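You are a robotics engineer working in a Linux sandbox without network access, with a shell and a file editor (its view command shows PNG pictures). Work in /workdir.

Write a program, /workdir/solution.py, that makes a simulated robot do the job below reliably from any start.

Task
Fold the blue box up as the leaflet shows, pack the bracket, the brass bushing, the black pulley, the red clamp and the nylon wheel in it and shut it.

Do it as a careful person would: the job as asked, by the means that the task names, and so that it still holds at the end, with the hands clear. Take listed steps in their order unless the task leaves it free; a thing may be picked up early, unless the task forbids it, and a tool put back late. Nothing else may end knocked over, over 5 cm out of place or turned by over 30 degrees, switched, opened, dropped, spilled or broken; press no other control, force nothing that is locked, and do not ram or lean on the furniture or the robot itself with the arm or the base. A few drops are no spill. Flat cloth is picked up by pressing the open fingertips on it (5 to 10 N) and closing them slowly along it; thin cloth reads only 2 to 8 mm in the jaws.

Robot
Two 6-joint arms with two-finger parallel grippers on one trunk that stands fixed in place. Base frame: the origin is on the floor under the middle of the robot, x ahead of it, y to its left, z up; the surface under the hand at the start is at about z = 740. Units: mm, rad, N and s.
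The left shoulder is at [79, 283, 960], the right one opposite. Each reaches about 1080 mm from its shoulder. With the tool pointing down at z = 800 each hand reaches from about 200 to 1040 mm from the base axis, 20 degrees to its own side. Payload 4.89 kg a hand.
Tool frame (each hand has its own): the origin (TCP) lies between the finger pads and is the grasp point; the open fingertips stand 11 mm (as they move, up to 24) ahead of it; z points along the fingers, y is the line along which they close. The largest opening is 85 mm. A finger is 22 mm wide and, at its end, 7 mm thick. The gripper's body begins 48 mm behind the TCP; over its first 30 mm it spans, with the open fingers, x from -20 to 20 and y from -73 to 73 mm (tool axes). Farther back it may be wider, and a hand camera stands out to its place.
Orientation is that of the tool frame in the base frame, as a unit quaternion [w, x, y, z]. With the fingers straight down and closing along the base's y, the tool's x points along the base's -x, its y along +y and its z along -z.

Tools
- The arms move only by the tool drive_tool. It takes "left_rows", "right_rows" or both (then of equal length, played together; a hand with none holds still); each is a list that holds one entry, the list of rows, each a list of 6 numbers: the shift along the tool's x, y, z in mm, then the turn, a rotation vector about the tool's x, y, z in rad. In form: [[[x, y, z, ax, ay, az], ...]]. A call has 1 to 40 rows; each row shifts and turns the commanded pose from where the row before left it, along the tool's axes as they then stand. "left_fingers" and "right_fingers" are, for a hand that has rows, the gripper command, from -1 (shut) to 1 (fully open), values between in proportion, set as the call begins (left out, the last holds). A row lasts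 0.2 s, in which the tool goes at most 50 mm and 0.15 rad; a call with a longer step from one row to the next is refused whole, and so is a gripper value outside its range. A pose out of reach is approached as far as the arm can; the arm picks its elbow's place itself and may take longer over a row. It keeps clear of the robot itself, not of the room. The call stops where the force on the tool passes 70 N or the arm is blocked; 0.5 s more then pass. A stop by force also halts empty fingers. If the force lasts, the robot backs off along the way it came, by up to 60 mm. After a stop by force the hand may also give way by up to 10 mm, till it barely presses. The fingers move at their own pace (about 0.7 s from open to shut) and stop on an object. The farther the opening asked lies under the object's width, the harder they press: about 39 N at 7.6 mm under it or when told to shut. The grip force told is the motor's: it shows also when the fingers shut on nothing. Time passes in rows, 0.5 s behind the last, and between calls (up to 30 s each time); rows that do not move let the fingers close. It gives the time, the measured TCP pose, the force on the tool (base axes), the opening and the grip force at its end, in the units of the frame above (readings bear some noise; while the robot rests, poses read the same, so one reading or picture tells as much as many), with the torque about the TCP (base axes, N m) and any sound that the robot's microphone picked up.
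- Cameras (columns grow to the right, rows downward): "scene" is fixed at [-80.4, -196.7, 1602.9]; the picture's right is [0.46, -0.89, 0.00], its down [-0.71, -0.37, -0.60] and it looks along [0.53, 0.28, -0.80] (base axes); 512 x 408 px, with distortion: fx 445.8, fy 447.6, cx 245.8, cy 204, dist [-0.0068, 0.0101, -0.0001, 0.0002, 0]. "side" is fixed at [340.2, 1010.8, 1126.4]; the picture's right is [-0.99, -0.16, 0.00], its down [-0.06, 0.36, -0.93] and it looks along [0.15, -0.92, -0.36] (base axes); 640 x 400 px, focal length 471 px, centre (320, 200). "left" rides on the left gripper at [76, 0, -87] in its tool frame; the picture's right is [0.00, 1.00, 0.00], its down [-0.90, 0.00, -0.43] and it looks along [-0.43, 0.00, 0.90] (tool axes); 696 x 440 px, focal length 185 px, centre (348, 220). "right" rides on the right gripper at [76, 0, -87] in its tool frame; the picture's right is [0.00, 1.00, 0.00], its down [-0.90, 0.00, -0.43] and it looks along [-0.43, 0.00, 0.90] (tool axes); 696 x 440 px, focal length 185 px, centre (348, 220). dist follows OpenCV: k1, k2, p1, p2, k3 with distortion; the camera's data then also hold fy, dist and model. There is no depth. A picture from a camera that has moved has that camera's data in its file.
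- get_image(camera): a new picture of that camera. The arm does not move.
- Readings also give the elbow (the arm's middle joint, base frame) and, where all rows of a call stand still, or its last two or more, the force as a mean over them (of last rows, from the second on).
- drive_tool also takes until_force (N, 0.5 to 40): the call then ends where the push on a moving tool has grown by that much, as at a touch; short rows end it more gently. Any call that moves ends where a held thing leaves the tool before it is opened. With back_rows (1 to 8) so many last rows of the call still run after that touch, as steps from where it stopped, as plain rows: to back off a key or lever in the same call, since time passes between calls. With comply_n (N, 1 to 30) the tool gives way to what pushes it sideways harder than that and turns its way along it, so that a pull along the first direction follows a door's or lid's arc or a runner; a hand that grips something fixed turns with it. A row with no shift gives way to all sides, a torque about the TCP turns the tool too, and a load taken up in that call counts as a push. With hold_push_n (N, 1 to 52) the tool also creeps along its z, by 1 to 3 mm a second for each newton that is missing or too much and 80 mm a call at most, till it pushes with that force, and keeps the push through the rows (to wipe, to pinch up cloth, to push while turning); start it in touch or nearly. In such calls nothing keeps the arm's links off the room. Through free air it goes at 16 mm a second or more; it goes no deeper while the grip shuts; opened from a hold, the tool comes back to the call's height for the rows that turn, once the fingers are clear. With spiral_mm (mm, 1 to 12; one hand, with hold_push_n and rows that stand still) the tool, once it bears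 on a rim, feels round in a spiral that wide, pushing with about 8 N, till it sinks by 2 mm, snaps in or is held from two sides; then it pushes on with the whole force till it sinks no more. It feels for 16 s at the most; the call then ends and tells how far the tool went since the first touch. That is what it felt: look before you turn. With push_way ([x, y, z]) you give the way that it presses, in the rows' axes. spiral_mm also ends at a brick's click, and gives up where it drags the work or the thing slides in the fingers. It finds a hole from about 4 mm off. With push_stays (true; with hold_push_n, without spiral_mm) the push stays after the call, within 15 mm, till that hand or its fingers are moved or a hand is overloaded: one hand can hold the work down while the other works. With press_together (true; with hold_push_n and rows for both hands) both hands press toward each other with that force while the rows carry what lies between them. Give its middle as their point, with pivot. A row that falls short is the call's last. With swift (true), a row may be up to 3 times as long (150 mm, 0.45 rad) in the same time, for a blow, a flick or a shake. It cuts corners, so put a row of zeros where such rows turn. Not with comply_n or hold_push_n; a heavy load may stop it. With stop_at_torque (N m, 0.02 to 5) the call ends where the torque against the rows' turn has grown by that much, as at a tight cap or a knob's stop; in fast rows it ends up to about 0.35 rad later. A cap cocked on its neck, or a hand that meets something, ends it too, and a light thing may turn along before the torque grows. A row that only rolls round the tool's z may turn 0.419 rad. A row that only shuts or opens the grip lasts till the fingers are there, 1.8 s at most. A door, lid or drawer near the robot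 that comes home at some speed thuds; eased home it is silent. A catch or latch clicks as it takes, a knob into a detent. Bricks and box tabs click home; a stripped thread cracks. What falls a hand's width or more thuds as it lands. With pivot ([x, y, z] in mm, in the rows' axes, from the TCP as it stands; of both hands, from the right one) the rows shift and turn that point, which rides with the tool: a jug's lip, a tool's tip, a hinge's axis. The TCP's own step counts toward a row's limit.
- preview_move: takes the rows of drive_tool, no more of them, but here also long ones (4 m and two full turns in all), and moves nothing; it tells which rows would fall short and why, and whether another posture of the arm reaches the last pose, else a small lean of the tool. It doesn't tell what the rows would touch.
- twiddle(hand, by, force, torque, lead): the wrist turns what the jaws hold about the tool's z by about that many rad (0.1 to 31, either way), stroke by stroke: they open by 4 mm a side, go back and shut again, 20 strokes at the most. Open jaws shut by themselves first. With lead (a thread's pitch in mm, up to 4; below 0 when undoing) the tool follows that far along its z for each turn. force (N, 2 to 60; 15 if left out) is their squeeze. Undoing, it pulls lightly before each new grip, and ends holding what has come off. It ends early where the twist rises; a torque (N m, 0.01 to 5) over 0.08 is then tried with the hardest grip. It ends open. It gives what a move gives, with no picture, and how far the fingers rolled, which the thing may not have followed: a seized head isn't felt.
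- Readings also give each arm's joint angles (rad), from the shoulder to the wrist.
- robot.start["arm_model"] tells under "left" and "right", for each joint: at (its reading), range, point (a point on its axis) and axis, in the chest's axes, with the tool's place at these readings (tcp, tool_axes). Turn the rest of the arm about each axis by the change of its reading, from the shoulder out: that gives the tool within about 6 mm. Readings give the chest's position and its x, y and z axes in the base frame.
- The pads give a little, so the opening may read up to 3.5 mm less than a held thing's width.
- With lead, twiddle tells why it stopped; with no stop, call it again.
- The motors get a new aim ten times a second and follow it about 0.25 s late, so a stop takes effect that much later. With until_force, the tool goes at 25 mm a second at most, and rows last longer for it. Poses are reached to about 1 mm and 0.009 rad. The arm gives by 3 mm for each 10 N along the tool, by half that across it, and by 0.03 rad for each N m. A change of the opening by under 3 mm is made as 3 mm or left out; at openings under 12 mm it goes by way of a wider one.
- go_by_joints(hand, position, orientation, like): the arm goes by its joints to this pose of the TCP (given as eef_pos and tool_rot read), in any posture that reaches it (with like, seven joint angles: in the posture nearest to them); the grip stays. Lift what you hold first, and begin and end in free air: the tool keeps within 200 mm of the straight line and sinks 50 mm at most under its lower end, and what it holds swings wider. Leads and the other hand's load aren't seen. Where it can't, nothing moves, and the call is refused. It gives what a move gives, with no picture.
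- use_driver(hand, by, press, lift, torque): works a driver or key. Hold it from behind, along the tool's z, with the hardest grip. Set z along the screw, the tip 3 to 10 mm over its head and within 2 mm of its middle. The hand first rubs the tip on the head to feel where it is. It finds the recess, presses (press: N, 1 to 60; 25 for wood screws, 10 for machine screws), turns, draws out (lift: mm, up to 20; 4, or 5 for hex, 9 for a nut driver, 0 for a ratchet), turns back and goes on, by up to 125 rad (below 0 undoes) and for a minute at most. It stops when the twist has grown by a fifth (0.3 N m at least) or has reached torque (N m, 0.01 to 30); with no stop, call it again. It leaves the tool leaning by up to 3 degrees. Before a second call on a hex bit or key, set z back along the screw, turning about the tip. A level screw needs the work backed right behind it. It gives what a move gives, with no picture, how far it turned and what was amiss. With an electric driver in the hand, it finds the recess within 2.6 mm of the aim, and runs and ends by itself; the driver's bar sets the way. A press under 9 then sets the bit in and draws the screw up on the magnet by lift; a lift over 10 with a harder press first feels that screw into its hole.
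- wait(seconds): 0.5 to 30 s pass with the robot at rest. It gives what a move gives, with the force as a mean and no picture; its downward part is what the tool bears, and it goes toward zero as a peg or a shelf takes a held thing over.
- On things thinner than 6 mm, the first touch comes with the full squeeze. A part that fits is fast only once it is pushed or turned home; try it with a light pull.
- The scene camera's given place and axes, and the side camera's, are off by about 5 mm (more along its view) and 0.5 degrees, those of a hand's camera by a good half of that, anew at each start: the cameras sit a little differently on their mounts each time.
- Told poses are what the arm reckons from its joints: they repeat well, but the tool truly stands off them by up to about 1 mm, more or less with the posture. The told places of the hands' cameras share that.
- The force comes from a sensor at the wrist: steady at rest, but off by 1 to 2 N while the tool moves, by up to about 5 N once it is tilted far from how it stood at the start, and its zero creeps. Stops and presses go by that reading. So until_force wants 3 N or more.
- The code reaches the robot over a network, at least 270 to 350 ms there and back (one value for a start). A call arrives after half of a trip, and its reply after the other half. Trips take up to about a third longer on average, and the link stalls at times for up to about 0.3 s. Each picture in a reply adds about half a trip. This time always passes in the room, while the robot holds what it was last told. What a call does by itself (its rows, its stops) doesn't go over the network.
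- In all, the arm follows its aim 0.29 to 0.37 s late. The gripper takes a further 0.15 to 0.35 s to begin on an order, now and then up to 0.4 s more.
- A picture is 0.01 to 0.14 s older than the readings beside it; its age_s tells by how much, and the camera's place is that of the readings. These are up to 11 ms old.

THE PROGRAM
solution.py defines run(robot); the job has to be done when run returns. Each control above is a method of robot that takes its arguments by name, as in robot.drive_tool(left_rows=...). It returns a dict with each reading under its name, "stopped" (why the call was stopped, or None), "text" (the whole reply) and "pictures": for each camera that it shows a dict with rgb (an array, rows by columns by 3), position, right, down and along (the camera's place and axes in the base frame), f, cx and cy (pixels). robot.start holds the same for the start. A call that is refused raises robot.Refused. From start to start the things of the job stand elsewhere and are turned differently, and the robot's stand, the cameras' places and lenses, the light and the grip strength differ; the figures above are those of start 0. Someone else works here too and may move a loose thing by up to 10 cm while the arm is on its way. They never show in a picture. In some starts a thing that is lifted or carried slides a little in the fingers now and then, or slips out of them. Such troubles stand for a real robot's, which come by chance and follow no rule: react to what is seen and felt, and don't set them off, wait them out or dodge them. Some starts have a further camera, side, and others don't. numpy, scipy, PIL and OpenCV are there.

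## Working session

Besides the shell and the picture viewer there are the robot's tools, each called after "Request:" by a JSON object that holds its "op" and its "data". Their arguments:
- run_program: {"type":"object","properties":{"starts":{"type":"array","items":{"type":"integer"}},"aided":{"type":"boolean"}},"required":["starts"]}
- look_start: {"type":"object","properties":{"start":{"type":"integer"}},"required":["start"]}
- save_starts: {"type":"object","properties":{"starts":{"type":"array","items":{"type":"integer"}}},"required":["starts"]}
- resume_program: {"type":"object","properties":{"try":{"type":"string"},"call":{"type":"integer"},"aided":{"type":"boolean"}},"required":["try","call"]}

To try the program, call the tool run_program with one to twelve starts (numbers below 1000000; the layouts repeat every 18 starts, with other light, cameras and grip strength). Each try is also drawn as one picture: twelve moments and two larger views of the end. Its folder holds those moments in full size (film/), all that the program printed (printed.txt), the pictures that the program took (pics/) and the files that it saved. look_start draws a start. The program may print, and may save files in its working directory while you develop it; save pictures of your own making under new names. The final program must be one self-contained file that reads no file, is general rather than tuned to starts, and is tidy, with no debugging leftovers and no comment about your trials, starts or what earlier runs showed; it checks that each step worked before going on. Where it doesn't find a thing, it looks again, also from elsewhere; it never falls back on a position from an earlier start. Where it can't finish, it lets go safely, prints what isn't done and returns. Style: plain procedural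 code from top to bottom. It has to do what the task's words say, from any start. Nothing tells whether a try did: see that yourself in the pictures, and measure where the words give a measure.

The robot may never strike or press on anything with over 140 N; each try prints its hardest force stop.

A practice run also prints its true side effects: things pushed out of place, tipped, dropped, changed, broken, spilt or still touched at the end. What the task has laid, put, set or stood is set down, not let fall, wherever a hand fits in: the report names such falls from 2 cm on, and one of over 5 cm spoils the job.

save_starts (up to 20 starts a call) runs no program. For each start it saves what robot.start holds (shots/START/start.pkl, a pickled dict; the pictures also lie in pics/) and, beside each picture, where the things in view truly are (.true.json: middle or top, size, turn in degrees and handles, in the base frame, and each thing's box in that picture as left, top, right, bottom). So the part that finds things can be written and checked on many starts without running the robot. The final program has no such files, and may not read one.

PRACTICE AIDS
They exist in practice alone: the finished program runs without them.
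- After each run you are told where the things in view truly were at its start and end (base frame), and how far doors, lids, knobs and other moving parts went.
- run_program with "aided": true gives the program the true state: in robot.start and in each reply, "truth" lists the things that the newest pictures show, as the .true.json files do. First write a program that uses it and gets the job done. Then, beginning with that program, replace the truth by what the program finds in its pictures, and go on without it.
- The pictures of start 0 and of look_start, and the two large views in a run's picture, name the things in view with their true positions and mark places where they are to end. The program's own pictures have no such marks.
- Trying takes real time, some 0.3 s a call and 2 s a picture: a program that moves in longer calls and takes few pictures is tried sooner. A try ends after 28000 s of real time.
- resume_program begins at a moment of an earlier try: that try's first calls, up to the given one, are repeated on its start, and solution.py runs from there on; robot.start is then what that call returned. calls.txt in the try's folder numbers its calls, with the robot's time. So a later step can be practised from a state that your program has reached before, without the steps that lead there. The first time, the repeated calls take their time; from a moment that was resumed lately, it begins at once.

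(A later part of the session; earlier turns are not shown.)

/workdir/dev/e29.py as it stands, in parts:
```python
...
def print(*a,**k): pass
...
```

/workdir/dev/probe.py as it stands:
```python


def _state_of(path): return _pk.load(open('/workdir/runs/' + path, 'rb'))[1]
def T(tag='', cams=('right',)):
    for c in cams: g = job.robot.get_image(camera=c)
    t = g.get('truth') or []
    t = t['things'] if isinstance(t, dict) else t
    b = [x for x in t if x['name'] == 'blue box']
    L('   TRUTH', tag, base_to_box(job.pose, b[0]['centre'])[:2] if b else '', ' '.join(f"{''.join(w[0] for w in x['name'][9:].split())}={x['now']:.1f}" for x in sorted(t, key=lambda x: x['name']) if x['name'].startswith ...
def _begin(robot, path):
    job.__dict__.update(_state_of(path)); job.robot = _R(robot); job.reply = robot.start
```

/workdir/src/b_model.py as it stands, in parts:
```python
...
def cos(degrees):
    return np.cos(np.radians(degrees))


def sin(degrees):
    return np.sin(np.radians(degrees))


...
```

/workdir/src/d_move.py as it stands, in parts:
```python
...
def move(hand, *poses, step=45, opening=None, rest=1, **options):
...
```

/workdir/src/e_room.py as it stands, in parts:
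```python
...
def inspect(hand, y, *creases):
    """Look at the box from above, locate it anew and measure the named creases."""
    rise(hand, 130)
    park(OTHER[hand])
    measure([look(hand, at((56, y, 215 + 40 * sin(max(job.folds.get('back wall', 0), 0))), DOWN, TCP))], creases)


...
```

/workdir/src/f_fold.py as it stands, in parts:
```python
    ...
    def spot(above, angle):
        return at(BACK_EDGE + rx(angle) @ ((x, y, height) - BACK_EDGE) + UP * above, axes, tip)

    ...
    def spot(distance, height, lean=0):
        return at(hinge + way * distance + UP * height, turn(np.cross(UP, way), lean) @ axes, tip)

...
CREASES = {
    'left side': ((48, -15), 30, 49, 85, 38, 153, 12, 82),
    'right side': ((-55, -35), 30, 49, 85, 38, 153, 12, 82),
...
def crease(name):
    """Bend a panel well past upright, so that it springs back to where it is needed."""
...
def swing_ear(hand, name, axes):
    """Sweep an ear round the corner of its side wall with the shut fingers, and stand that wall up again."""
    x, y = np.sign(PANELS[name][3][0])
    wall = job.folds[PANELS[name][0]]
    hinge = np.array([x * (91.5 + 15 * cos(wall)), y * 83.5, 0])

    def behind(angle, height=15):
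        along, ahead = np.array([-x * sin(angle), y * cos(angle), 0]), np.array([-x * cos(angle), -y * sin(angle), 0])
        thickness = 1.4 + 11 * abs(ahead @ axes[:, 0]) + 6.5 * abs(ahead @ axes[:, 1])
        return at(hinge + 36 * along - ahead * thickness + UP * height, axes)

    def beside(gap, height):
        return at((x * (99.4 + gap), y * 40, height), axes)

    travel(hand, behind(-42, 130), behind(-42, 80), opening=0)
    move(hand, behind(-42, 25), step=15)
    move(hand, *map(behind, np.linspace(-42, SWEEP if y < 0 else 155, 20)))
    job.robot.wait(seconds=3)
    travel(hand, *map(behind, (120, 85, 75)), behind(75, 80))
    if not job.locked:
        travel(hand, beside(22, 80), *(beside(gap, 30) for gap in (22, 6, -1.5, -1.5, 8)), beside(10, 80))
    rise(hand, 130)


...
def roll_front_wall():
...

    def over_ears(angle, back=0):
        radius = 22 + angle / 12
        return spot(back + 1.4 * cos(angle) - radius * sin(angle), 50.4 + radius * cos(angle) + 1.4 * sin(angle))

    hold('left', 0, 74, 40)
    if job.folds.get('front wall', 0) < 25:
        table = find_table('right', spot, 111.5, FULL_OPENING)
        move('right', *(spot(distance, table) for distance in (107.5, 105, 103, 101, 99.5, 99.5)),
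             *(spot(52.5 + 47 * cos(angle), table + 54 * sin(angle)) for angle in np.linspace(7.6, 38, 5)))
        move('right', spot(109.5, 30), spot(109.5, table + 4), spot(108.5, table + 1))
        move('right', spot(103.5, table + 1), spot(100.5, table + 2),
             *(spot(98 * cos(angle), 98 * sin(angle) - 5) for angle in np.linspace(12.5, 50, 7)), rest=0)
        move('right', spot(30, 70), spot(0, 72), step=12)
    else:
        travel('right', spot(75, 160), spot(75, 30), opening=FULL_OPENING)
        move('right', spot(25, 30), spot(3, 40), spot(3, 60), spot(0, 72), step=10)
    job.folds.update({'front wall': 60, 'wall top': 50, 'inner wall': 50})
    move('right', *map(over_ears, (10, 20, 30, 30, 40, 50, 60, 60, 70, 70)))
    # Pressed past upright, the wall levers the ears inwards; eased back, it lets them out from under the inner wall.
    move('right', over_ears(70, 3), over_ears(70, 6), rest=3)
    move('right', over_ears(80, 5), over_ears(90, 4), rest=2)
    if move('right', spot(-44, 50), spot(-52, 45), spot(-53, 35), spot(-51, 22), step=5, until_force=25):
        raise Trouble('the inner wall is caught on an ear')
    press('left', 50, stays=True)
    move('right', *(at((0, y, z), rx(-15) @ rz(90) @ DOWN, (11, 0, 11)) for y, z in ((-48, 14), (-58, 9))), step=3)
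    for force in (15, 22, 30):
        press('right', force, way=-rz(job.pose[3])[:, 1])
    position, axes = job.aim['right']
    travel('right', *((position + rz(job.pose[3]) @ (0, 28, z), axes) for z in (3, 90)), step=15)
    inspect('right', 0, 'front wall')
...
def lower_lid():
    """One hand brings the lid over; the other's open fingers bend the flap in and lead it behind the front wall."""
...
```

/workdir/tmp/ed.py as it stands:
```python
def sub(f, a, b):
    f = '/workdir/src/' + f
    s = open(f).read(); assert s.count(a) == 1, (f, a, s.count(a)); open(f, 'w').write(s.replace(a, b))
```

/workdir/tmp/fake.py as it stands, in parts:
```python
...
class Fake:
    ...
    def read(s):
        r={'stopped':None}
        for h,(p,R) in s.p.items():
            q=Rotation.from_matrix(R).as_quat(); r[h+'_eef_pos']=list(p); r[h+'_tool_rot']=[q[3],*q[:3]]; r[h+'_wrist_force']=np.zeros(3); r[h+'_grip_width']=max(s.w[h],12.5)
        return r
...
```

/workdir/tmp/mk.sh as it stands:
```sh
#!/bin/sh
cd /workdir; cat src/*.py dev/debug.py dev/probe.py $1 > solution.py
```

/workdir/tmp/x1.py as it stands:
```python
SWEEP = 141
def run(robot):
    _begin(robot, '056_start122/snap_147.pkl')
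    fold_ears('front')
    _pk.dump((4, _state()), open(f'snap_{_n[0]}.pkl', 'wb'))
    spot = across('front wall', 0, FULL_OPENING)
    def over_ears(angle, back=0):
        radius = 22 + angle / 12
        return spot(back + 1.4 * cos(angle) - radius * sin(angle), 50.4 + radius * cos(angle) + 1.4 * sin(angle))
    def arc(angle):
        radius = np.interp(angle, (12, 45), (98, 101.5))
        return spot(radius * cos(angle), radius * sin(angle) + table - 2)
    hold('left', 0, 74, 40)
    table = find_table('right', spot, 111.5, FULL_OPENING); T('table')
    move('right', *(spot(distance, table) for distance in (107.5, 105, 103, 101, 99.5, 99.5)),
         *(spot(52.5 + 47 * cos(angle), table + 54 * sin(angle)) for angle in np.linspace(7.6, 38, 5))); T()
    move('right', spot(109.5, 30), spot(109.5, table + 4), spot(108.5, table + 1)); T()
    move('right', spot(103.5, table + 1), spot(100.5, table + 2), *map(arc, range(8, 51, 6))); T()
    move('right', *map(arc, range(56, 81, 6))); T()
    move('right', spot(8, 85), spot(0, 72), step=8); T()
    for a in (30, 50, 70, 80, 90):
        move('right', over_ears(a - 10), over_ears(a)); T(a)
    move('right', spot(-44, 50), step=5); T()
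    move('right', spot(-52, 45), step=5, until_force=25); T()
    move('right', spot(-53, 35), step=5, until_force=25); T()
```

```bash
cd /workdir && grep -v PIC $(ls -d runs/* | tail -1)/log.txt | cut -c1-170 | sed -n '/== inspect/,$p'
```

```text
== inspect right right front ear left front ear [89.0, 89.0] [522.6 137.4 739.9  -7.8] err [-0.4 -0.6  0.2] true rs=87 rfe=80 rbe=-12 lfe=79 ls=87 lbe=-11
#22 446s hold>park R [  42.5 -637.1  331.4] F [-0.7  0.4  0.7] w 85.3   
#23 451s hold L [ 0.5 63.6 32.2] F [ 0.2 -0.7  0.1] w 0.0   
#24 453s hold>descend L [-0.6 63.9 10.5] F [-0.3 -0.5  0.3] w 0.0   
#25 455s hold>press L [-0.3 63.8  7.5] F [-8.6 -4.3 41.2] w 0.0   
#26 459s find_table R [   0.7 -209.9   28.6] F [ 0.9 -0.2  0.5] w 85.3   
#27 462s find_table>descend R [   0.6 -209.     3.1] F [ 0.1 -0.6  0.7] w 85.3   
#28 464s find_table>press R [   0.3 -209.    -0. ] F [ 0.6 -0.2  4.4] w 85.7   
   TRUTH table [1.3 0.8] lfe=79.0 ls=86.8 rs=86.8
#30 468s  R [   0.6 -191.4   33.4] F [ -0.2 -12.2   2.9] w 85.3   
   TRUTH  [1.2 1.8] fw=2.5 iw=15.0 lfe=79.0 ls=86.8 rs=86.8 wt=18.2
#32 471s  R [   0.5 -206.6    0.4] F [ 0.4 -0.2  1.5] w 85.3   
   TRUTH  [2.2 2. ] lfe=79.0 ls=86.8 rs=86.8 wt=3.9
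#34 474s  R [   0.5 -163.6   75.2] F [ 0.8 -3.8  1.8] w 85.3   
   TRUTH  [2.2 2. ] fw=34.5 iw=11.2 lfe=79.3 ls=85.5 rfe=79.7 wt=16.6
#36 477s  R [   0.5 -115.1   98.2] F [ 0.8 -2.2  3.9] w 85.3   
   TRUTH  [2.2 2. ] fw=67.0 iw=9.2 lfe=84.8 ls=81.6 rfe=85.0 wt=14.7
#38 480s  R [  1.2 -97.7  72.1] F [ 0.1 -2.   2.2] w 85.3   
   TRUTH  [2.2 2. ] fw=85.0 iw=3.8 lfe=88.6 ls=81.4 rfe=88.6 wt=8.9
#40 482s  R [  0.7 -87.2  71.7] F [ 0.4 -4.5  2.2] w 85.3   
   TRUTH 30 [2.2 2. ] fw=92.0 iw=5.1 lfe=102.5 ls=81.2 rfe=103.2 wt=12.6
#42 484s  R [  0.8 -79.3  68.7] F [-0.7 -7.1  4.2] w 85.3   
   TRUTH 50 [2.2 2. ] fw=94.4 iw=10.2 lfe=121.5 ls=79.7 rfe=125.7 wt=23.6
#44 486s  R [  0.9 -72.3  63. ] F [-0.3 -4.6  6.7] w 85.7   
   TRUTH 70 [2.2 2. ] fw=95.1 iw=10.3 lfe=120.5 ls=77.8 rfe=128.4 wt=45.8
#46 488s  R [  0.8 -70.1  59.4] F [-1.2 -5.2  8.9] w 85.7   
   TRUTH 80 [2.2 2. ] fw=95.3 iw=10.2 lfe=118.2 ls=77.1 rfe=126.7 wt=56.6
#48 491s  R [  1.3 -69.2  58.4] F [-2.9 -8.2 17.5] w 85.7   
   TRUTH 90 [2.2 2. ] fw=95.6 iw=10.2 lfe=119.7 ls=77.8 rfe=126.4 wt=58.3
#50 493s  R [  1.9 -57.3  58.5] F [ -0.5 -18.1  22.2] w 87.6   
   TRUTH  [2.  2.9] fw=95.6 iw=13.9 lfe=122.2 ls=78.8 rfe=124.8 wt=59.2
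#52 495s  R [  2.3 -48.8  56.7] F [ -0.9 -19.4  26.9] w 88.0   
   TRUTH  [2.  2.9] fw=95.4 iw=22.2 lfe=123.8 rfe=126.0 rs=79.0 wt=55.6
#54 497s  R [  2.5 -48.2  54.3] F [ -5.7 -25.3  43.9] w 88.0   
   TRUTH  [2.  2.9] fw=95.1 iw=30.2 lfe=125.2 rfe=127.0 rs=80.3 wt=52.1
```

```bash
cd /workdir && sed -i "s/49, 85, 38, 153, 12, 82)/49, 85, 38, 158, 12, 85)/" src/f_fold.py && python - <<'E'
s=open('/workdir/tmp/x1.py').read()
s=s.replace("SWEEP = 141","SWEEP = 152").replace("snap_147.pkl')\n","snap_111.pkl')\n    crease('left side'); crease('right side')\n")
s+="""    move('right', spot(-51, 22), step=5, until_force=25); T()
"""
open('/workdir/tmp/x1.py','w').write(s)
E
tmp/mk.sh tmp/x1.py
```

```text
(no output)
```

Request:
{"op": "resume_program", "data": {"try": "056_start122", "call": 111, "aided": true}}

```text
start 122: the program ran to its end; ended at 501 s after 94 calls; force stops 0; side effects: parts box is still touched; parts box inner is still touched; picture: runs/061_start122/film.png
truly, at the start (base frame, mm): blue box middle [496.0, 172.0, 741.0], turned 31.0 degrees; bracket middle [623.0, -171.0, 749.0], turned 126.0 degrees; blue box inside top [495.0, 174.0, 743.0], turned 31.0 degrees; brass bushing middle [531.0, -102.0, 750.0], turned 6.0 degrees; black pulley middle [465.0, -81.0, 749.0], turned 65.0 degrees; red clamp middle [699.0, -61.0, 749.0], turned -93.0 degrees; nylon wheel middle [638.0, -45.0, 750.0], turned 27.0 degrees; blue box right side middle [596.0, 231.0, 741.0], turned to 0.0 degrees (shut 90.0, open 0.0); blue box right back ear middle [540.0, 326.0, 741.0], turned to 0.0 degrees (shut 90.0, open 0.0); blue box back wall middle [439.0, 268.0, 741.0], turned to -0.0 degrees (shut 90.0, open 0.0); blue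 box right front ear middle [653.0, 134.0, 741.0], turned to -0.0 degrees (shut 90.0, open 0.0); blue box right lid wing middle [475.0, 416.0, 741.0], turned to 0.0 degrees (shut 90.0, open 0.0); blue box front wall middle [553.0, 76.0, 741.0], turned to -0.0 degrees (shut 90.0, open 0.0); blue box lid middle [386.0, 359.0, 741.0], turned to -0.0 degrees (shut 90.0, open 0.0); blue box inner wall middle [581.0, 29.0, 741.0], turned to -0.0 degrees (shut 90.0, open 0.0); box leaflet middle [848.0, 123.0, 873.0], turned -85.0 degrees
truly, at the end (base frame, mm): blue box middle [525.0, 140.0, 741.0], turned -9.0 degrees; bracket middle [623.0, -171.0, 749.0], turned 126.0 degrees; blue box inside top [525.0, 141.0, 743.0], turned -9.0 degrees; brass bushing middle [533.0, -144.0, 750.0], turned 7.0 degrees; black pulley middle [460.0, -133.0, 749.0], turned 66.0 degrees; red clamp middle [699.0, -61.0, 749.0], turned -93.0 degrees; nylon wheel middle [638.0, -96.0, 750.0], turned 27.0 degrees; blue box inner wall middle [515.0, 75.0, 770.0], turned to 45.0 degrees (shut 90.0, open 0.0); blue box wall top middle [513.0, 58.0, 790.0], turned to 98.5 degrees (shut 90.0, open 0.0); blue box front wall middle [512.0, 54.0, 766.0], turned to 90.5 degrees (shut 90.0, open 0.0); blue box back wall middle [541.0, 250.0, 742.0], turned to 0.4 degrees (shut 90.0, open 0.0); blue box left front ear middle [452.0, 67.0, 766.0], turned to 91.5 degrees (shut 90.0, open 0.0); blue box right front ear middle [574.0, 49.0, 766.0], turned to 91.5 degrees (shut 90.0, open 0.0); blue box left side middle [435.0, 153.0, 766.0], turned to 90.6 degrees (shut 90.0, open 0.0); blue box right side middle [615.0, 126.0, 766.0], turned to 90.6 degrees (shut 90.0, open 0.0); blue box left back ear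 middle [442.0, 262.0, 766.0], turned to -19.7 degrees (shut 90.0, open 0.0)
truly, parts that move: blue box right side turns from 90 (shut) to 0 (open) degrees: 0 at the start, 0 to 150 on the way, 90.6 at the end; blue box right back ear turns from 90 (shut) to 0 (open) degrees: 0 at the start, -41.9 to 0.1 on the way, -20.2 at the end; blue box back wall turns from 90 (shut) to 0 (open) degrees: -0 at the start, -0.1 to 0.4 on the way, 0.4 at the end; blue box right front ear turns from 90 (shut) to 0 (open) degrees: -0 at the start, -41.9 to 150.7 on the way, 91.5 at the end; blue box right lid wing turns from 90 (shut) to 0 (open) degrees: 0 at the start, -0.1 to 0.2 on the way, 0.1 at the end; blue box front wall turns from 90 (shut) to 0 (open) degrees: -0 at the start, -0 to 90.9 on the way, 90.5 at the end; blue box lid turns from 90 (shut) to 0 (open) degrees: -0 at the start, -0.3 to 0.1 on the way, -0.2 at the end; blue box inner wall turns from 90 (shut) to 0 (open) degrees: -0 at the start, -0 to 45 on the way, 45 at the end
```

```bash
cd /workdir && d=$(ls -d runs/* | tail -1); grep -E "== inspect|crease L" $d/log.txt | cut -c1-170; grep -v PIC $d/log.txt | cut -c1-170 | sed -n '/== inspect right right front/,$p'
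```

```text
#12 289s crease L [-68.4  -0.2  22.8] F [-7.6  0.5 15.1] w 85.7   
#14 304s crease L [-126.9    0.1   79.9] F [ 0.1 -0.3 -0.7] w 85.3   
== inspect left left side [90.0] [520.4 136.3 739.9  -8.6] err [-0.6 -0.7  0.4] true ls=89 lbe=-20
#30 351s crease L [71.   0.3 24.1] F [ 4.5  0.6 15.9] w 85.7   
#32 366s crease L [127.1   0.6  79.8] F [ 0.1 -0.4 -0.4] w 85.3   
== inspect left right side [90.0] [520.4 136.3 739.9  -8. ] err [-0.6 -0.7 -0. ] true rbe=-20 rs=89 ls=86 lbe=-20 rfe=-20
== inspect right right front ear left front ear [102.0, 95.0] [522.4 137.2 739.9  -8.2] err [-0.6 -0.8 -0.2] true rbe=-20 rs=90 ls=89 lbe=-20 rfe=87 lfe=86
== inspect right right front ear left front ear [102.0, 95.0] [522.4 137.2 739.9  -8.2] err [-0.6 -0.8 -0.2] true rbe=-20 rs=90 ls=89 lbe=-20 rfe=87 lfe=86
#59 445s hold>park R [  48.4 -636.6  329.1] F [ 0.7  0.1 -0.2] w 84.8   
#60 450s hold L [ 0.  64.4 32.8] F [-0.1 -0.8  0. ] w 0.0   
#61 452s hold>descend L [ 0.3 64.7 11. ] F [-0.2 -0.5  0.8] w 0.0   
#62 455s hold>press L [ 0.4 64.8  7.4] F [-8.4 -4.5 40.6] w 0.0   
#63 460s find_table R [  -0.1 -209.7   29.2] F [ 0.  -0.3  0.8] w 84.8   
#64 462s find_table>descend R [   0.4 -209.4    2. ] F [0.6 0.1 0.7] w 84.8   
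#65 465s find_table>press R [   0.3 -209.3    0. ] F [-0.5 -2.7  5.7] w 85.3   
   TRUTH table [1.5 1.1] lfe=86.2 ls=89.4 rs=89.5
#67 469s  R [   0.7 -190.6   33.6] F [  0.1 -10.7   3.6] w 85.3   
   TRUTH  [1.3 2.1] iw=16.1 lfe=86.2 ls=89.3 rs=89.5 wt=19.9
#69 471s  R [   0.2 -206.3    0.2] F [-0.3 -0.   0.8] w 84.8   
   TRUTH  [1.3 2.1] iw=2.8 lfe=86.2 ls=89.3 rs=89.4 wt=5.4
#71 475s  R [   0.5 -163.    75.3] F [ 1.  -2.5 -0.3] w 84.8   
   TRUTH  [2.3 2.2] fw=36.3 iw=10.7 lfe=86.2 ls=89.3 rfe=86.6 wt=15.1
#73 478s  R [   0.6 -115.2   98.6] F [ 0.4 -2.9  3.5] w 85.3   
   TRUTH  [2.3 2.2] fw=62.5 iw=14.4 lfe=87.2 ls=88.5 rfe=87.4 wt=18.5
#75 480s  R [  0.7 -97.5  72.1] F [ 1.3 -1.5  2.1] w 85.3   
   TRUTH  [2.3 2.2] fw=83.8 iw=6.5 lfe=89.1 ls=88.3 rfe=89.1 wt=10.7
#77 482s  R [  0.7 -87.7  71.9] F [-0.4 -5.8 -0.5] w 84.8   
   TRUTH 30 [2.3 2.2] fw=90.6 iw=7.4 lfe=90.1 ls=88.3 rfe=90.1 wt=13.8
#79 484s  R [  0.7 -80.4  67.9] F [-0.5 -8.9  2.6] w 84.8   
   TRUTH 50 [2.3 2.2] fw=90.9 iw=12.7 lfe=99.5 ls=88.0 rfe=99.5 wt=30.4
#81 487s  R [  1.  -73.5  62.5] F [-1.3 -6.9  5.1] w 85.3   
   TRUTH 70 [2.3 2.2] fw=90.9 iw=12.7 lfe=99.6 ls=88.0 rfe=99.7 wt=52.6
#83 489s  R [  1.2 -70.4  58.6] F [ 0.8 -5.1  4.8] w 85.3   
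   TRUTH 80 [2.3 2.2] fw=90.9 iw=12.7 lfe=99.6 ls=88.0 rfe=99.7 wt=63.5
#85 491s  R [  1.  -68.8  54.1] F [ 0.2 -3.5  5.4] w 85.3   
   TRUTH 90 [2.3 2.2] fw=90.9 iw=12.7 lfe=99.6 ls=88.0 rfe=99.7 wt=74.6
#87 493s  R [  1.2 -54.3  52.4] F [ 1.3 -3.4  6.4] w 85.3   
   TRUTH  [2.3 2.2] fw=90.8 iw=9.3 lfe=97.1 ls=88.0 rfe=97.1 wt=81.7
#89 495s  R [  1.7 -46.4  49.2] F [ 0.7 -4.4 10.8] w 85.7   
   TRUTH  [2.2 3.2] fw=90.8 iw=15.3 lfe=96.8 rfe=96.8 rs=88.8 wt=83.8
#91 498s  R [  1.7 -44.2  39.6] F [-0.1 -0.7 10.1] w 86.1   
   TRUTH  [2.2 3.2] fw=90.7 iw=19.2 lfe=93.1 ls=90.6 rfe=93.1 rs=90.6 wt=98.5
#93 500s  R [  1.2 -45.1  24.9] F [-0.7  2.2  5.4] w 85.3   
   TRUTH  [2.2 3.2] fw=90.6 iw=44.9 lfe=91.7 ls=90.6 rfe=91.7 rs=90.6 wt=98.5
```

```bash
cd /workdir && python - <<'E'
import sys; sys.path.insert(0,'tmp')
from ed import sub
sub('f_fold.py', "SWEEP if y < 0 else 155", "154")
sub('f_fold.py', """    def over_ears(angle, back=0):
        radius = 22 + angle / 12
        return spot(back + 1.4 * cos(angle) - radius * sin(angle), 50.4 + radius * cos(angle) + 1.4 * sin(angle))
""", """    def with_edge(angle):
        # The edge does not slide on the fingers: off its own arc, the wall would buckle at its upper creases.
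        radius = np.interp(angle, (12, 45), (98, 101.5))
        return spot(radius * cos(angle), table - 2 + radius * sin(angle))

    def over_ears(angle):
        radius = np.interp(angle, (0, 50), (22, 26))
        return spot(1.4 * cos(angle) - radius * sin(angle), 50.4 + radius * cos(angle) + 1.4 * sin(angle))
""")
sub('f_fold.py', """        move('right', spot(103.5, table + 1), spot(100.5, table + 2),
             *(spot(98 * cos(angle), 98 * sin(angle) - 5) for angle in np.linspace(12.5, 50, 7)), rest=0)
        move('right', spot(30, 70), spot(0, 72), step=12)
""", """        move('right', spot(103.5, table + 1), spot(100.5, table + 2), *map(with_edge, range(8, 81, 6)))
        move('right', spot(8, 85), spot(0, 72), step=8)
""")
sub('f_fold.py', """    move('right', *map(over_ears, (10, 20, 30, 30, 40, 50, 60, 60, 70, 70)))
    # Pressed past upright, the wall levers the ears inwards; eased back, it lets them out from under the inner wall.
    move('right', over_ears(70, 3), over_ears(70, 6), rest=3)
    move('right', over_ears(80, 5), over_ears(90, 4), rest=2)
""", """    move('right', *map(over_ears, (10, 20, 30, 30, 30, *range(35, 91, 5))))
""")
E
for s in 138 139 116; do echo $s; grep -E "lower_lid|lid_angle|== inspect right  *\[\]" runs/056_start$s/log.txt | grep -v "park\|rise\|PIC" | cut -c1-175 | head -24; done
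```

```text
138
== inspect right [] [482.2 158.9 739.9 -15.1] err [ 0.2 -2.1 -0.1] true bw=32 lbe=93 llw=94 rbe=92 ls=90 rlw=96 lf=66 rs=90 rfe=90 fw=89 wt=89 iw=90 lfe=90
#327 880s shut_lid>lower_lid>hold R [ -0.1 -73.8  82.3] F [-0.5 -0.7  0.8] w 0.0   
#328 882s shut_lid>lower_lid>hold>descend R [ -0.1 -74.   60.1] F [-0.2 -0.7  0.8] w 0.0   
#329 884s shut_lid>lower_lid>hold>press R [ -0.1 -73.   57.1] F [-2.3 -2.3 16.2] w 0.0   
#330 889s shut_lid>lower_lid L [ -1.  318.7  67.2] F [0.1 0.3 0.7] w 0.0   
#331 893s shut_lid>lower_lid L [ -0.6  98.3 187. ] F [0.2 0.9 0.6] w 0.0   
#332 895s shut_lid>lower_lid L [ -0.7  96.6 118.1] F [-0.6  1.1 -0.7] w 0.0   
#333 898s shut_lid>lower_lid L [ -1.2  48.7 101. ] F [-0.1  2.7 -0.4] w 0.0   
#334 900s shut_lid>lower_lid R [   0.5 -110.7   93.2] F [-0.2 -0.3  0.5] w 0.0   
#335 904s shut_lid>lower_lid R [  -0.7 -125.4  198.4] F [ 0.8 -0.5 -0.8] w 70.9   
#336 906s shut_lid>lower_lid L [-1.1 32.9 83.4] F [-0.   3.1  0.6] w 0.0   
#337 909s shut_lid>lower_lid R [ -0.5 -59.4 106.5] F [1.  0.5 0.5] w 70.9   
#338 912s shut_lid>lower_lid L [-1.  99.1 31.4] F [-0.5  1.5 -0.7] w 0.0   
#339 915s shut_lid>lower_lid R [ -0.5 -29.6  92.8] F [ 1.7 -3.3  1.7] w 71.3   
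#340 918s shut_lid>lower_lid R [ -0.5 -36.   66.4] F [-0.1 -1.4  0.8] w 71.3   
#341 920s shut_lid>lower_lid R [ -1.3 -69.7  72.7] F [0.7 1.1 1.3] w 70.9   
#342 923s shut_lid>lower_lid R [ -0.7 -65.5  59.4] F [-6.6  7.8 41.7] w 76.7   
#343 926s shut_lid>lower_lid R [ -0.8 -90.6  83.1] F [-0.3 -0.2  0.3] w 70.6   
#344 927s shut_lid>lower_lid L [ -0.9 140.6  53.4] F [ 0.1  0.3 -0.9] w 0.0   
#349 944s shut_lid>lid_angle>look R [-61.1 -40.2 229.1] F [ 0.6  0.1 -0.3] w 85.3   
#351 946s shut_lid>lid_angle>look R [ 89.9 -40.3 229.3] F [ 0.  -0.4  0. ] w 85.3   
== lid_angle 1.0 [479.1 145.  739.9 -15.2] err [ 3.1 10.   0.8] true bw=32 lbe=93 l=43 llw=94 rbe=90 ls=90 rlw=96 lf=67 rs=90 rfe=90 fw=89 wt=95 iw=84 lfe=90
== inspect right [] [475.8 131.9 739.9 -16.1] err [-0.2 -3.1 -0.1] true bw=47 lbe=90 l=43 llw=94 rbe=90 ls=90 rlw=96 lf=67 rs=90 rfe=90 fw=89 wt=95 iw=84 lfe=90
#370 997s shut_lid>lower_lid>hold R [  0.5 -73.   82.8] F [ 0.1 -0.5  0.2] w 0.0   
139
== inspect right [] [481.7 159.7 739.8  -8.8] err [-1.3 -0.3  0.2] true rbe=92 rlw=96 bw=33 rs=90 lf=68 llw=93 lbe=92 rfe=90 fw=89 wt=89 iw=90 lfe=90 ls=90
#376 1000s shut_lid>lower_lid>hold R [ -0.2 -72.7  81.8] F [-0.  -0.6  0.1] w 0.0   
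#377 1002s shut_lid>lower_lid>hold>descend R [  0.2 -72.8  59.6] F [ 0.1  0.1 -0.1] w 0.0   
#378 1005s shut_lid>lower_lid>hold>press R [  0.2 -72.3  57.1] F [-1.8 -0.5 15.3] w 0.0   
#379 1009s shut_lid>lower_lid L [ -0.2 316.4  70.6] F [ 1.1  0.2 -1.5] w 0.0   
#380 1013s shut_lid>lower_lid L [  0.3  99.4 188.8] F [ 0.6  1.4 -0.7] w 0.0   
#381 1016s shut_lid>lower_lid L [ -0.1  96.6 120.1] F [1.5 0.6 0.4] w 0.0   
#382 1018s shut_lid>lower_lid L [  0.6  48.6 103.9] F [2.4 1.9 0.6] w 0.0   
#383 1020s shut_lid>lower_lid R [   0.1 -110.    93.2] F [ 0.6 -0.2 -0.6] w 0.0   
#384 1024s shut_lid>lower_lid R [  -0.1 -125.2  197.6] F [-0.4 -1.  -1.2] w 70.1   
#385 1026s shut_lid>lower_lid L [ 0.2 32.8 85.7] F [3.  1.3 1.2] w 0.0   
#386 1029s shut_lid>lower_lid R [  0.6 -59.1 106.8] F [-0.3  0.1  0.7] w 70.1   
#387 1032s shut_lid>lower_lid L [ 0.2 97.9 34.2] F [ 0.9 -0.1 -1.2] w 0.0   
#388 1035s shut_lid>lower_lid R [  0.1 -29.9  93. ] F [-1.2 -4.1  1.5] w 70.4   
#389 1038s shut_lid>lower_lid R [  0.3 -36.1  65.8] F [-0.1 -2.1  1. ] w 70.4   
#390 1040s shut_lid>lower_lid R [  0.1 -69.4  72.7] F [-0.7  1.2  1. ] w 70.4   
#391 1043s shut_lid>lower_lid R [  0.4 -70.8  36.6] F [-0.3  0.3  0.3] w 70.1   
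#392 1045s shut_lid>lower_lid R [  0.1 -90.5  82.7] F [-0.2 -0.  -0.4] w 70.1   
#393 1047s shut_lid>lower_lid L [ -0.2 140.2  55.8] F [ 0.8 -0.1 -2. ] w 0.0   
#398 1063s shut_lid>lid_angle>look R [-60.5 -40.  229. ] F [ 0.1 -0.7  0. ] w 84.8   
#400 1066s shut_lid>lid_angle>look R [ 90.1 -40.8 228.8] F [-0.1 -0.7  0.7] w 84.8   
== lid_angle 96.0 [482.4 156.1 739.8  -8.8] err [-0.6 -1.9  0.2] true rbe=92 rlw=96 bw=33 l=92 rs=90 lf=88 llw=93 lbe=92 rfe=90 fw=89 wt=89 iw=90 lfe=90 ls=90
116
== inspect right [] [536.7  48.9 740.1  11.2] err [-0.3 -1.1  0.2] true rbe=92 rs=90 rlw=95 bw=30 rfe=90 fw=89 wt=90 iw=90 lfe=90 lf=65 llw=95 ls=90 lbe=93
#365 974s shut_lid>lower_lid>hold R [ -0.7 -73.1  83. ] F [-0.7 -1.3 -1. ] w 0.0   
#366 976s shut_lid>lower_lid>hold>descend R [ -0.4 -73.1  61.2] F [-0.5 -1.  -0.9] w 0.0   
#367 978s shut_lid>lower_lid>hold>press R [ -0.5 -73.   57. ] F [-4.2 -0.9 14.8] w 0.0   
#368 983s shut_lid>lower_lid L [ -2.1 326.3  49.5] F [ 1.7 -0.4  0.6] w 0.0   
#369 987s shut_lid>lower_lid L [  0.7  99.4 186.3] F [2.5 0.6 0.7] w 0.0   
#370 990s shut_lid>lower_lid L [  0.1  96.7 118.1] F [-0.9  0.5  2.5] w 0.0   
#371 992s shut_lid>lower_lid L [  0.4  48.7 101.2] F [-0.8  1.9  3.9] w 0.0   
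#372 994s shut_lid>lower_lid R [  -0.5 -110.1   93.9] F [-0.1 -1.5 -0.9] w 0.0   
#373 998s shut_lid>lower_lid R [  -0.7 -124.6  197.8] F [-0.3  0.8 -0.1] w 69.9   
#374 1001s shut_lid>lower_lid L [ 0.6 32.7 83. ] F [-0.5  1.1  4.7] w 0.0   
#375 1004s shut_lid>lower_lid R [ -0.5 -59.1 107.1] F [0.4 1.6 1. ] w 70.5   
#376 1007s shut_lid>lower_lid L [ 0.4 98.6 31.1] F [-0.3  1.2  0.9] w 0.0   
#377 1010s shut_lid>lower_lid R [ -0.2 -30.2  92.4] F [ 0.5 -2.5  2. ] w 70.8   
#378 1012s shut_lid>lower_lid R [ -0.4 -36.7  65.1] F [-0.3 -2.1  0.8] w 70.5   
#379 1015s shut_lid>lower_lid R [  0.3 -69.9  72.5] F [-0.7  1.3  0.6] w 70.5   
#380 1018s shut_lid>lower_lid R [ -0.  -71.2  36.8] F [-0.9 -0.3  0.1] w 70.5   
#381 1020s shut_lid>lower_lid R [ -0.4 -90.6  81.8] F [-0.4 -0.7 -0.8] w 69.9   
#382 1022s shut_lid>lower_lid L [  0.4 140.5  53.2] F [-0.7 -0.6  1. ] w 0.0   
#387 1038s shut_lid>lid_angle>look R [-60.1 -39.7 228.3] F [ 0.1  0.6 -0.3] w 85.3   
#389 1040s shut_lid>lid_angle>look R [ 89.5 -40.4 228.5] F [-0.1  0.1 -0.2] w 85.3   
== lid_angle 92.0 [539.4  43.4 740.1  11.1] err [ 1.4 -2.6  0.1] true rbe=92 rs=90 rlw=95 bw=30 l=93 rfe=90 fw=89 wt=90 iw=90 lfe=90 lf=87 llw=95 ls=90 lbe=92
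```

```bash
cd /workdir && ls runs/056_start138/pics | tail -22 | grep png; python - <<'E'
import cv2, glob, numpy as np
fs=sorted(glob.glob('/workdir/runs/056_start138/pics/*.png'))[-12:]
print(fs)
ims=[cv2.imread(f) for f in (fs[0],fs[1],fs[2],fs[-3])]
cv2.imwrite('/workdir/tmp/a.png', np.vstack([np.hstack(ims[:2]),np.hstack(ims[2:])]))
E
```

```text
400_right.png
402_right.png
406_left.png
408_left.png
410_left.png
413_right.png
415_right.png
417_right.png
420_right.png
446_right.png
448_right.png
['/workdir/runs/056_start138/pics/375_right.png', '/workdir/runs/056_start138/pics/400_right.png', '/workdir/runs/056_start138/pics/402_right.png', '/workdir/runs/056_start138/pics/406_left.png', '/workdir/runs/056_start138/pics/408_left.png', '/workdir/runs/056_start138/pics/410_left.png', '/workdir/runs/056_start138/pics/413_right.png', '/workdir/runs/056_start138/pics/415_right.png', '/workdir/runs/056_start138/pics/417_right.png', '/workdir/runs/056_start138/pics/420_right.png', '/workdir/runs/056_start138/pics/446_right.png', '/workdir/runs/056_start138/pics/448_right.png']
```

View /workdir/tmp/a.png

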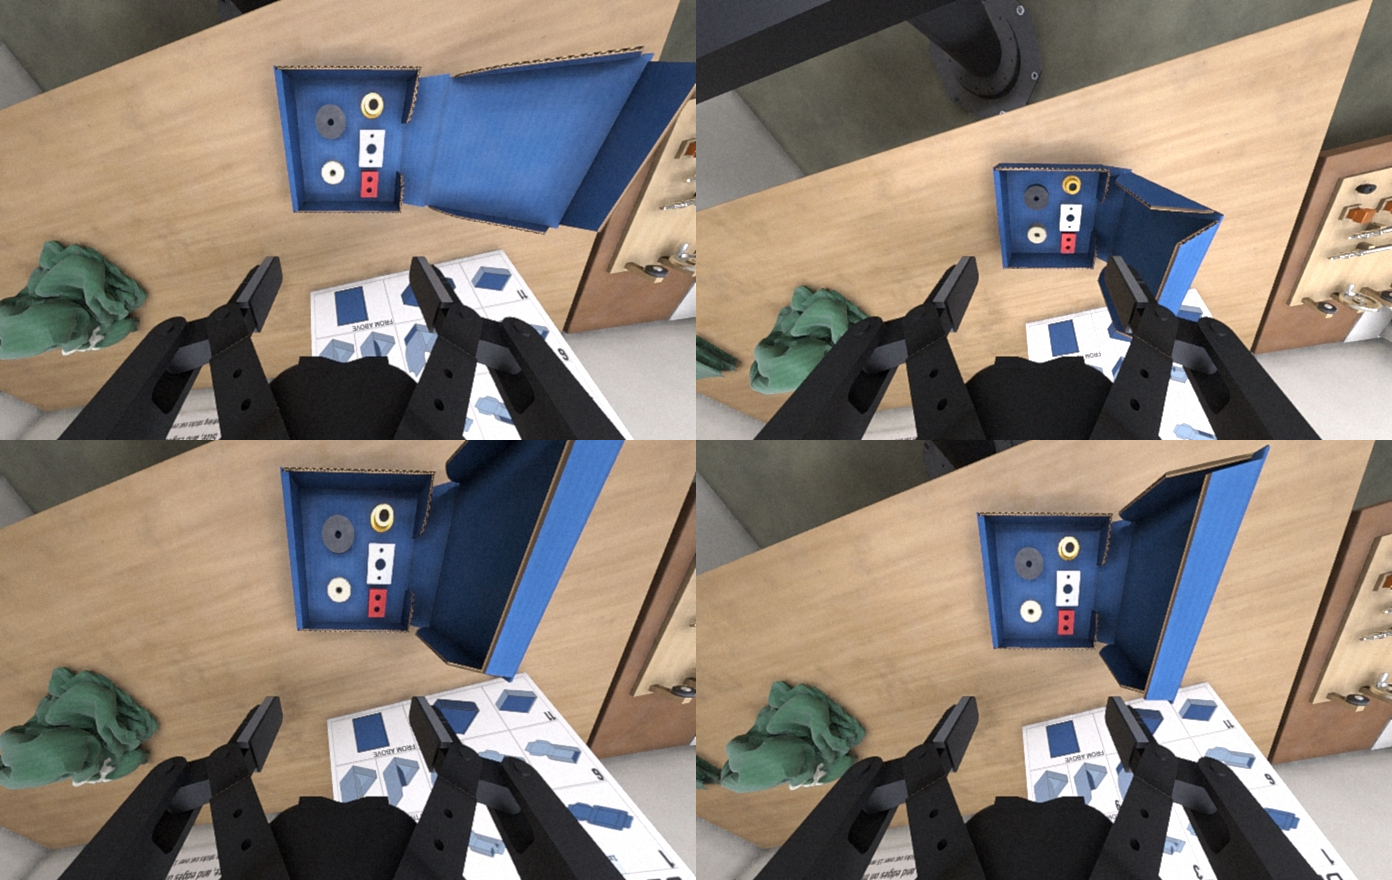

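```bash
cd /workdir && ls runs/056_start138/snap*; cat > tmp/x1.py <<'E'
_drive = drive
def drive(**k):
    _drive(**k)
    if _LOG: T('', ('right',))
_LOG = []
def run(robot):
    _begin(robot, '056_start138/snap_322.pkl')
    inspect('right', 0)
    _LOG.append(1)
    lower_lid()
E
tmp/mk.sh tmp/x1.py; grep -n "STEP" runs/056_start138/log.txt | tail -2
```

```text
runs/056_start138/snap_116.pkl
runs/056_start138/snap_151.pkl
runs/056_start138/snap_170.pkl
runs/056_start138/snap_192.pkl
runs/056_start138/snap_210.pkl
runs/056_start138/snap_228.pkl
runs/056_start138/snap_245.pkl
runs/056_start138/snap_254.pkl
runs/056_start138/snap_267.pkl
runs/056_start138/snap_281.pkl
runs/056_start138/snap_295.pkl
runs/056_start138/snap_309.pkl
runs/056_start138/snap_323.pkl
runs/056_start138/snap_367.pkl
runs/056_start138/snap_43.pkl
runs/056_start138/snap_61.pkl
runs/056_start138/snap_78.pkl
runs/056_start138/snap_95.pkl
354:== STEP 16 shutting the lid after call 323
401:== STEP 16 shutting the lid after call 367
```

```bash
cd /workdir && sed -i 's/snap_322/snap_323/' tmp/x1.py && tmp/mk.sh tmp/x1.py
```

```text
(no output)
```

Request:
{"op": "resume_program", "data": {"try": "056_start138", "call": 323, "aided": true}}

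```text
start 138: the program ran to its end; ended at 937 s after 39 calls; force stops 0; side effects: none; picture: runs/062_start138/film.png
truly, at the start (base frame, mm): blue box middle [494.0, 215.0, 741.0], turned -32.0 degrees; bracket middle [442.0, -41.0, 749.0], turned -5.0 degrees; blue box inside top [495.0, 216.0, 743.0], turned -32.0 degrees; brass bushing middle [639.0, -48.0, 750.0], turned 17.0 degrees; black pulley middle [518.0, -153.0, 749.0], turned 36.0 degrees; red clamp middle [362.0, -99.0, 749.0], turned -172.0 degrees; nylon wheel middle [643.0, 31.0, 750.0], turned 7.0 degrees; blue box right back ear middle [651.0, 248.0, 741.0], turned to 0.0 degrees (shut 90.0, open 0.0); blue box right lid wing middle [700.0, 347.0, 741.0], turned to 0.0 degrees (shut 90.0, open 0.0); blue box back wall middle [552.0, 309.0, 741.0], turned to -0.0 degrees (shut 90.0, open 0.0); blue box lid middle [608.0, 400.0, 741.0], turned to 0.0 degrees (shut 90.0, open 0.0); box leaflet middle [852.0, 208.0, 873.0], turned -88.0 degrees; blue box right side middle [593.0, 154.0, 741.0], turned to 0.0 degrees (shut 90.0, open 0.0); blue box lid flap middle [661.0, 486.0, 741.0], turned to 0.0 degrees (shut 90.0, open 0.0); blue box left lid wing middle [519.0, 458.0, 741.0], turned to 0.0 degrees (shut 90.0, open 0.0); blue box left back ear middle [453.0, 370.0, 741.0], turned to 0.0 degrees (shut 90.0, open 0.0)
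truly, at the end (base frame, mm): blue box middle [481.0, 156.0, 741.0], turned -15.0 degrees; bracket middle [490.0, 191.0, 752.0], turned -15.0 degrees; blue box inside top [482.0, 158.0, 743.0], turned -15.0 degrees; brass bushing middle [434.0, 205.0, 753.0], turned 21.0 degrees; black pulley middle [439.0, 141.0, 752.0], turned 40.0 degrees; red clamp middle [543.0, 176.0, 752.0], turned 165.0 degrees; nylon wheel middle [509.0, 123.0, 753.0], turned 12.0 degrees; blue box wall top middle [459.0, 76.0, 791.0], turned to 89.1 degrees (shut 90.0, open 0.0); blue box lid flap middle [461.0, 84.0, 770.0], turned to 87.1 degrees (shut 90.0, open 0.0); blue box front wall middle [458.0, 72.0, 766.0], turned to 89.4 degrees (shut 90.0, open 0.0); blue box inner wall middle [460.0, 79.0, 767.0], turned to 90.1 degrees (shut 90.0, open 0.0); blue box back wall middle [504.0, 241.0, 766.0], turned to 87.7 degrees (shut 90.0, open 0.0); blue box right front ear middle [519.0, 59.0, 766.0], turned to 89.6 degrees (shut 90.0, open 0.0); blue box left front ear middle [399.0, 92.0, 766.0], turned to 89.6 degrees (shut 90.0, open 0.0); blue box left back ear middle [441.0, 253.0, 766.0], turned to 91.3 degrees (shut 90.0, open 0.0); blue box right back ear middle [565.0, 219.0, 766.0], turned to 91.4 degrees (shut 90.0, open 0.0)
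truly, parts that move: blue box right back ear turns from 90 (shut) to 0 (open) degrees: 0 at the start, -25.6 to 161 on the way, 91.4 at the end; blue box right lid wing turns from 90 (shut) to 0 (open) degrees: 0 at the start, 0 to 161.9 on the way, 95.8 at the end; blue box back wall turns from 90 (shut) to 0 (open) degrees: -0 at the start, -0 to 90.6 on the way, 87.7 at the end; blue box lid turns from 90 (shut) to 0 (open) degrees: 0 at the start, -1.3 to 77.5 on the way, 76.8 at the end; blue box right side turns from 90 (shut) to 0 (open) degrees: 0 at the start, 0 to 145.3 on the way, 89.7 at the end; blue box lid flap turns from 90 (shut) to 0 (open) degrees: 0 at the start, -1.2 to 127.8 on the way, 87.1 at the end; blue box left lid wing turns from 90 (shut) to 0 (open) degrees: 0 at the start, 0 to 159.4 on the way, 94.3 at the end; blue box left back ear turns from 90 (shut) to 0 (open) degrees: 0 at the start, -25 to 162.5 on the way, 91.3 at the end
```

```bash
cd /workdir && d=$(ls -d runs/* | tail -1); grep -v PIC $d/log.txt | sed -E 's/ (ls|rs|lfe|rfe)=(89|90)\.[0-9]//g' | cut -c1-170
```

```text
#1 872s inspect>rise R [  0.1  35.7 143.1] F [ 0.5 -0.2 -0.4] w 85.3   
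#2 874s inspect>look R [ 55.9  -0.9 224.7] F [ 0.6 -0.6 -0.3] w 85.3   
== inspect right [] [482.4 158.8 739.9 -14.8] err [ 0.4 -2.2  0.2] true wt=89 rs=90 rfe=90 rbe=92 iw=90 fw=89 lf=66 rlw=96 bw=32
#4 880s lower_lid>hold R [ -0.7 -74.   82.9] F [-0.  -0.6  0.6] w 0.0   
   TRUTH  [-0.9  2. ] fw=89.4 iw=90.1 lbe=93.2 rbe=92.0 wt=89.1
#6 882s lower_lid>hold>descend R [ -0.8 -74.   60.8] F [-0.1 -0.3  1.1] w 0.0   
   TRUTH  [-0.9  2. ] fw=89.4 iw=90.1 lbe=93.2 rbe=92.0 wt=89.1
#8 885s lower_lid>hold>press R [ -0.5 -73.8  57.1] F [-3.4 -1.4 15. ] w 0.0   
   TRUTH  [-0.9  2. ] fw=89.4 iw=90.1 lbe=93.2 rbe=92.0 wt=89.1
#10 890s lower_lid L [ -1.4 319.1  66.8] F [ 0.3 -0.4  0.7] w 0.0   
   TRUTH  [-0.9  2. ] fw=89.4 iw=90.1 lf=66.4 wt=89.1
#12 895s lower_lid L [ -0.2  99.  188. ] F [0.4 0.6 0.8] w 0.0   
   TRUTH  [-0.9  2. ] fw=89.7 iw=90.1 llw=94.3 l=6.3 lf=66.9 rlw=95.9 wt=89.1
#14 898s lower_lid L [  0.2  96.6 119.1] F [-0.1  1.5 -0.6] w 0.0   
   TRUTH  [0.  2.3] fw=89.6 iw=90.1 llw=94.3 l=6.3 lf=66.7 rlw=95.9 wt=89.1
#16 902s lower_lid L [  0.4  47.6 103. ] F [-0.   2.4  1.2] w 0.0   
   TRUTH  [0.  2.3] bw=90.6 fw=89.6 iw=90.1 llw=94.3 l=40.6 rlw=95.9 wt=89.1
#18 904s lower_lid R [  -0.5 -111.    93.3] F [ 0.1 -0.5  0.3] w 0.0   
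   TRUTH  [0.  2.3] bw=90.6 fw=89.4 iw=90.1 llw=94.3 l=40.1 lf=66.7 rlw=95.9 wt=89.1
#20 908s lower_lid R [  -0.1 -125.5  198.1] F [ 0.2 -0.1 -0.6] w 70.9   
   TRUTH  [0.  2.3] bw=90.6 lbe=93.1 llw=94.3 l=40.1 lf=66.7 rbe=92.0 rlw=95.9
#22 911s lower_lid L [ 0.4 32.6 85.2] F [-0.1  2.6  0.6] w 0.0   
   TRUTH  [-0.9  2. ] bw=90.6 lbe=93.1 llw=94.3 l=61.4 lf=66.7 rbe=92.0 rlw=95.9
#24 914s lower_lid R [  0.2 -59.4 107. ] F [0.7 0.1 0.8] w 70.9   
   TRUTH  [-0.9  2. ] bw=90.6 fw=89.4 iw=90.1 llw=94.3 l=63.7 lf=66.7 rbe=92.0 rlw=95.8 wt=89.1
#26 918s lower_lid L [ 0.7 98.3 33.2] F [-0.2  1.4 -0.5] w 0.0   
   TRUTH  [-0.4  0.1] bw=90.6 fw=89.4 iw=90.1 lbe=93.1 l=63.4 lf=66.7 rbe=92.0 rlw=95.8 wt=89.1
#28 921s lower_lid R [  0.5 -29.8  92.7] F [ 1.5 -3.   1.8] w 71.3   
   TRUTH  [-0.4  0.1] bw=89.2 iw=90.1 lbe=93.1 llw=94.3 l=65.3 lf=105.7 rbe=92.0 rlw=95.8 wt=89.1
#30 925s lower_lid R [ -0.1 -36.5  65.6] F [ 0.2 -2.4  1.2] w 70.9   
   TRUTH  [-0.4  0.1] bw=89.6 fw=89.4 iw=90.1 lbe=93.1 l=77.4 lf=106.3 rbe=92.0 wt=89.1
#32 928s lower_lid R [ -0.1 -70.3  72.4] F [0.6 0.7 0.9] w 70.9   
   TRUTH  [-0.6 -3.1] bw=90.1 fw=89.4 iw=90.1 lbe=93.1 l=76.8 lf=96.1 rbe=92.0 wt=89.1
#34 931s lower_lid R [  0.1 -71.   36.9] F [0.6 0.1 1.2] w 70.9   
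   TRUTH  [-0.6 -3.1] bw=87.7 fw=89.4 iw=90.1 lbe=91.3 lf=87.1 rbe=91.4 wt=89.1
#36 934s lower_lid R [  0.1 -91.1  82.2] F [0.2 0.1 0.2] w 70.9   
   TRUTH  [-0.6 -3.1] bw=87.7 fw=89.4 iw=90.1 lbe=91.3 lf=87.1 rbe=91.4 wt=89.1
#38 936s lower_lid L [ -0.3 139.9  54.6] F [ 0.1  0.3 -0.8] w 0.0   
   TRUTH  [-0.6 -3.1] bw=87.7 fw=89.4 iw=90.1 lbe=91.3 lf=87.1 rbe=91.4 wt=89.1
```

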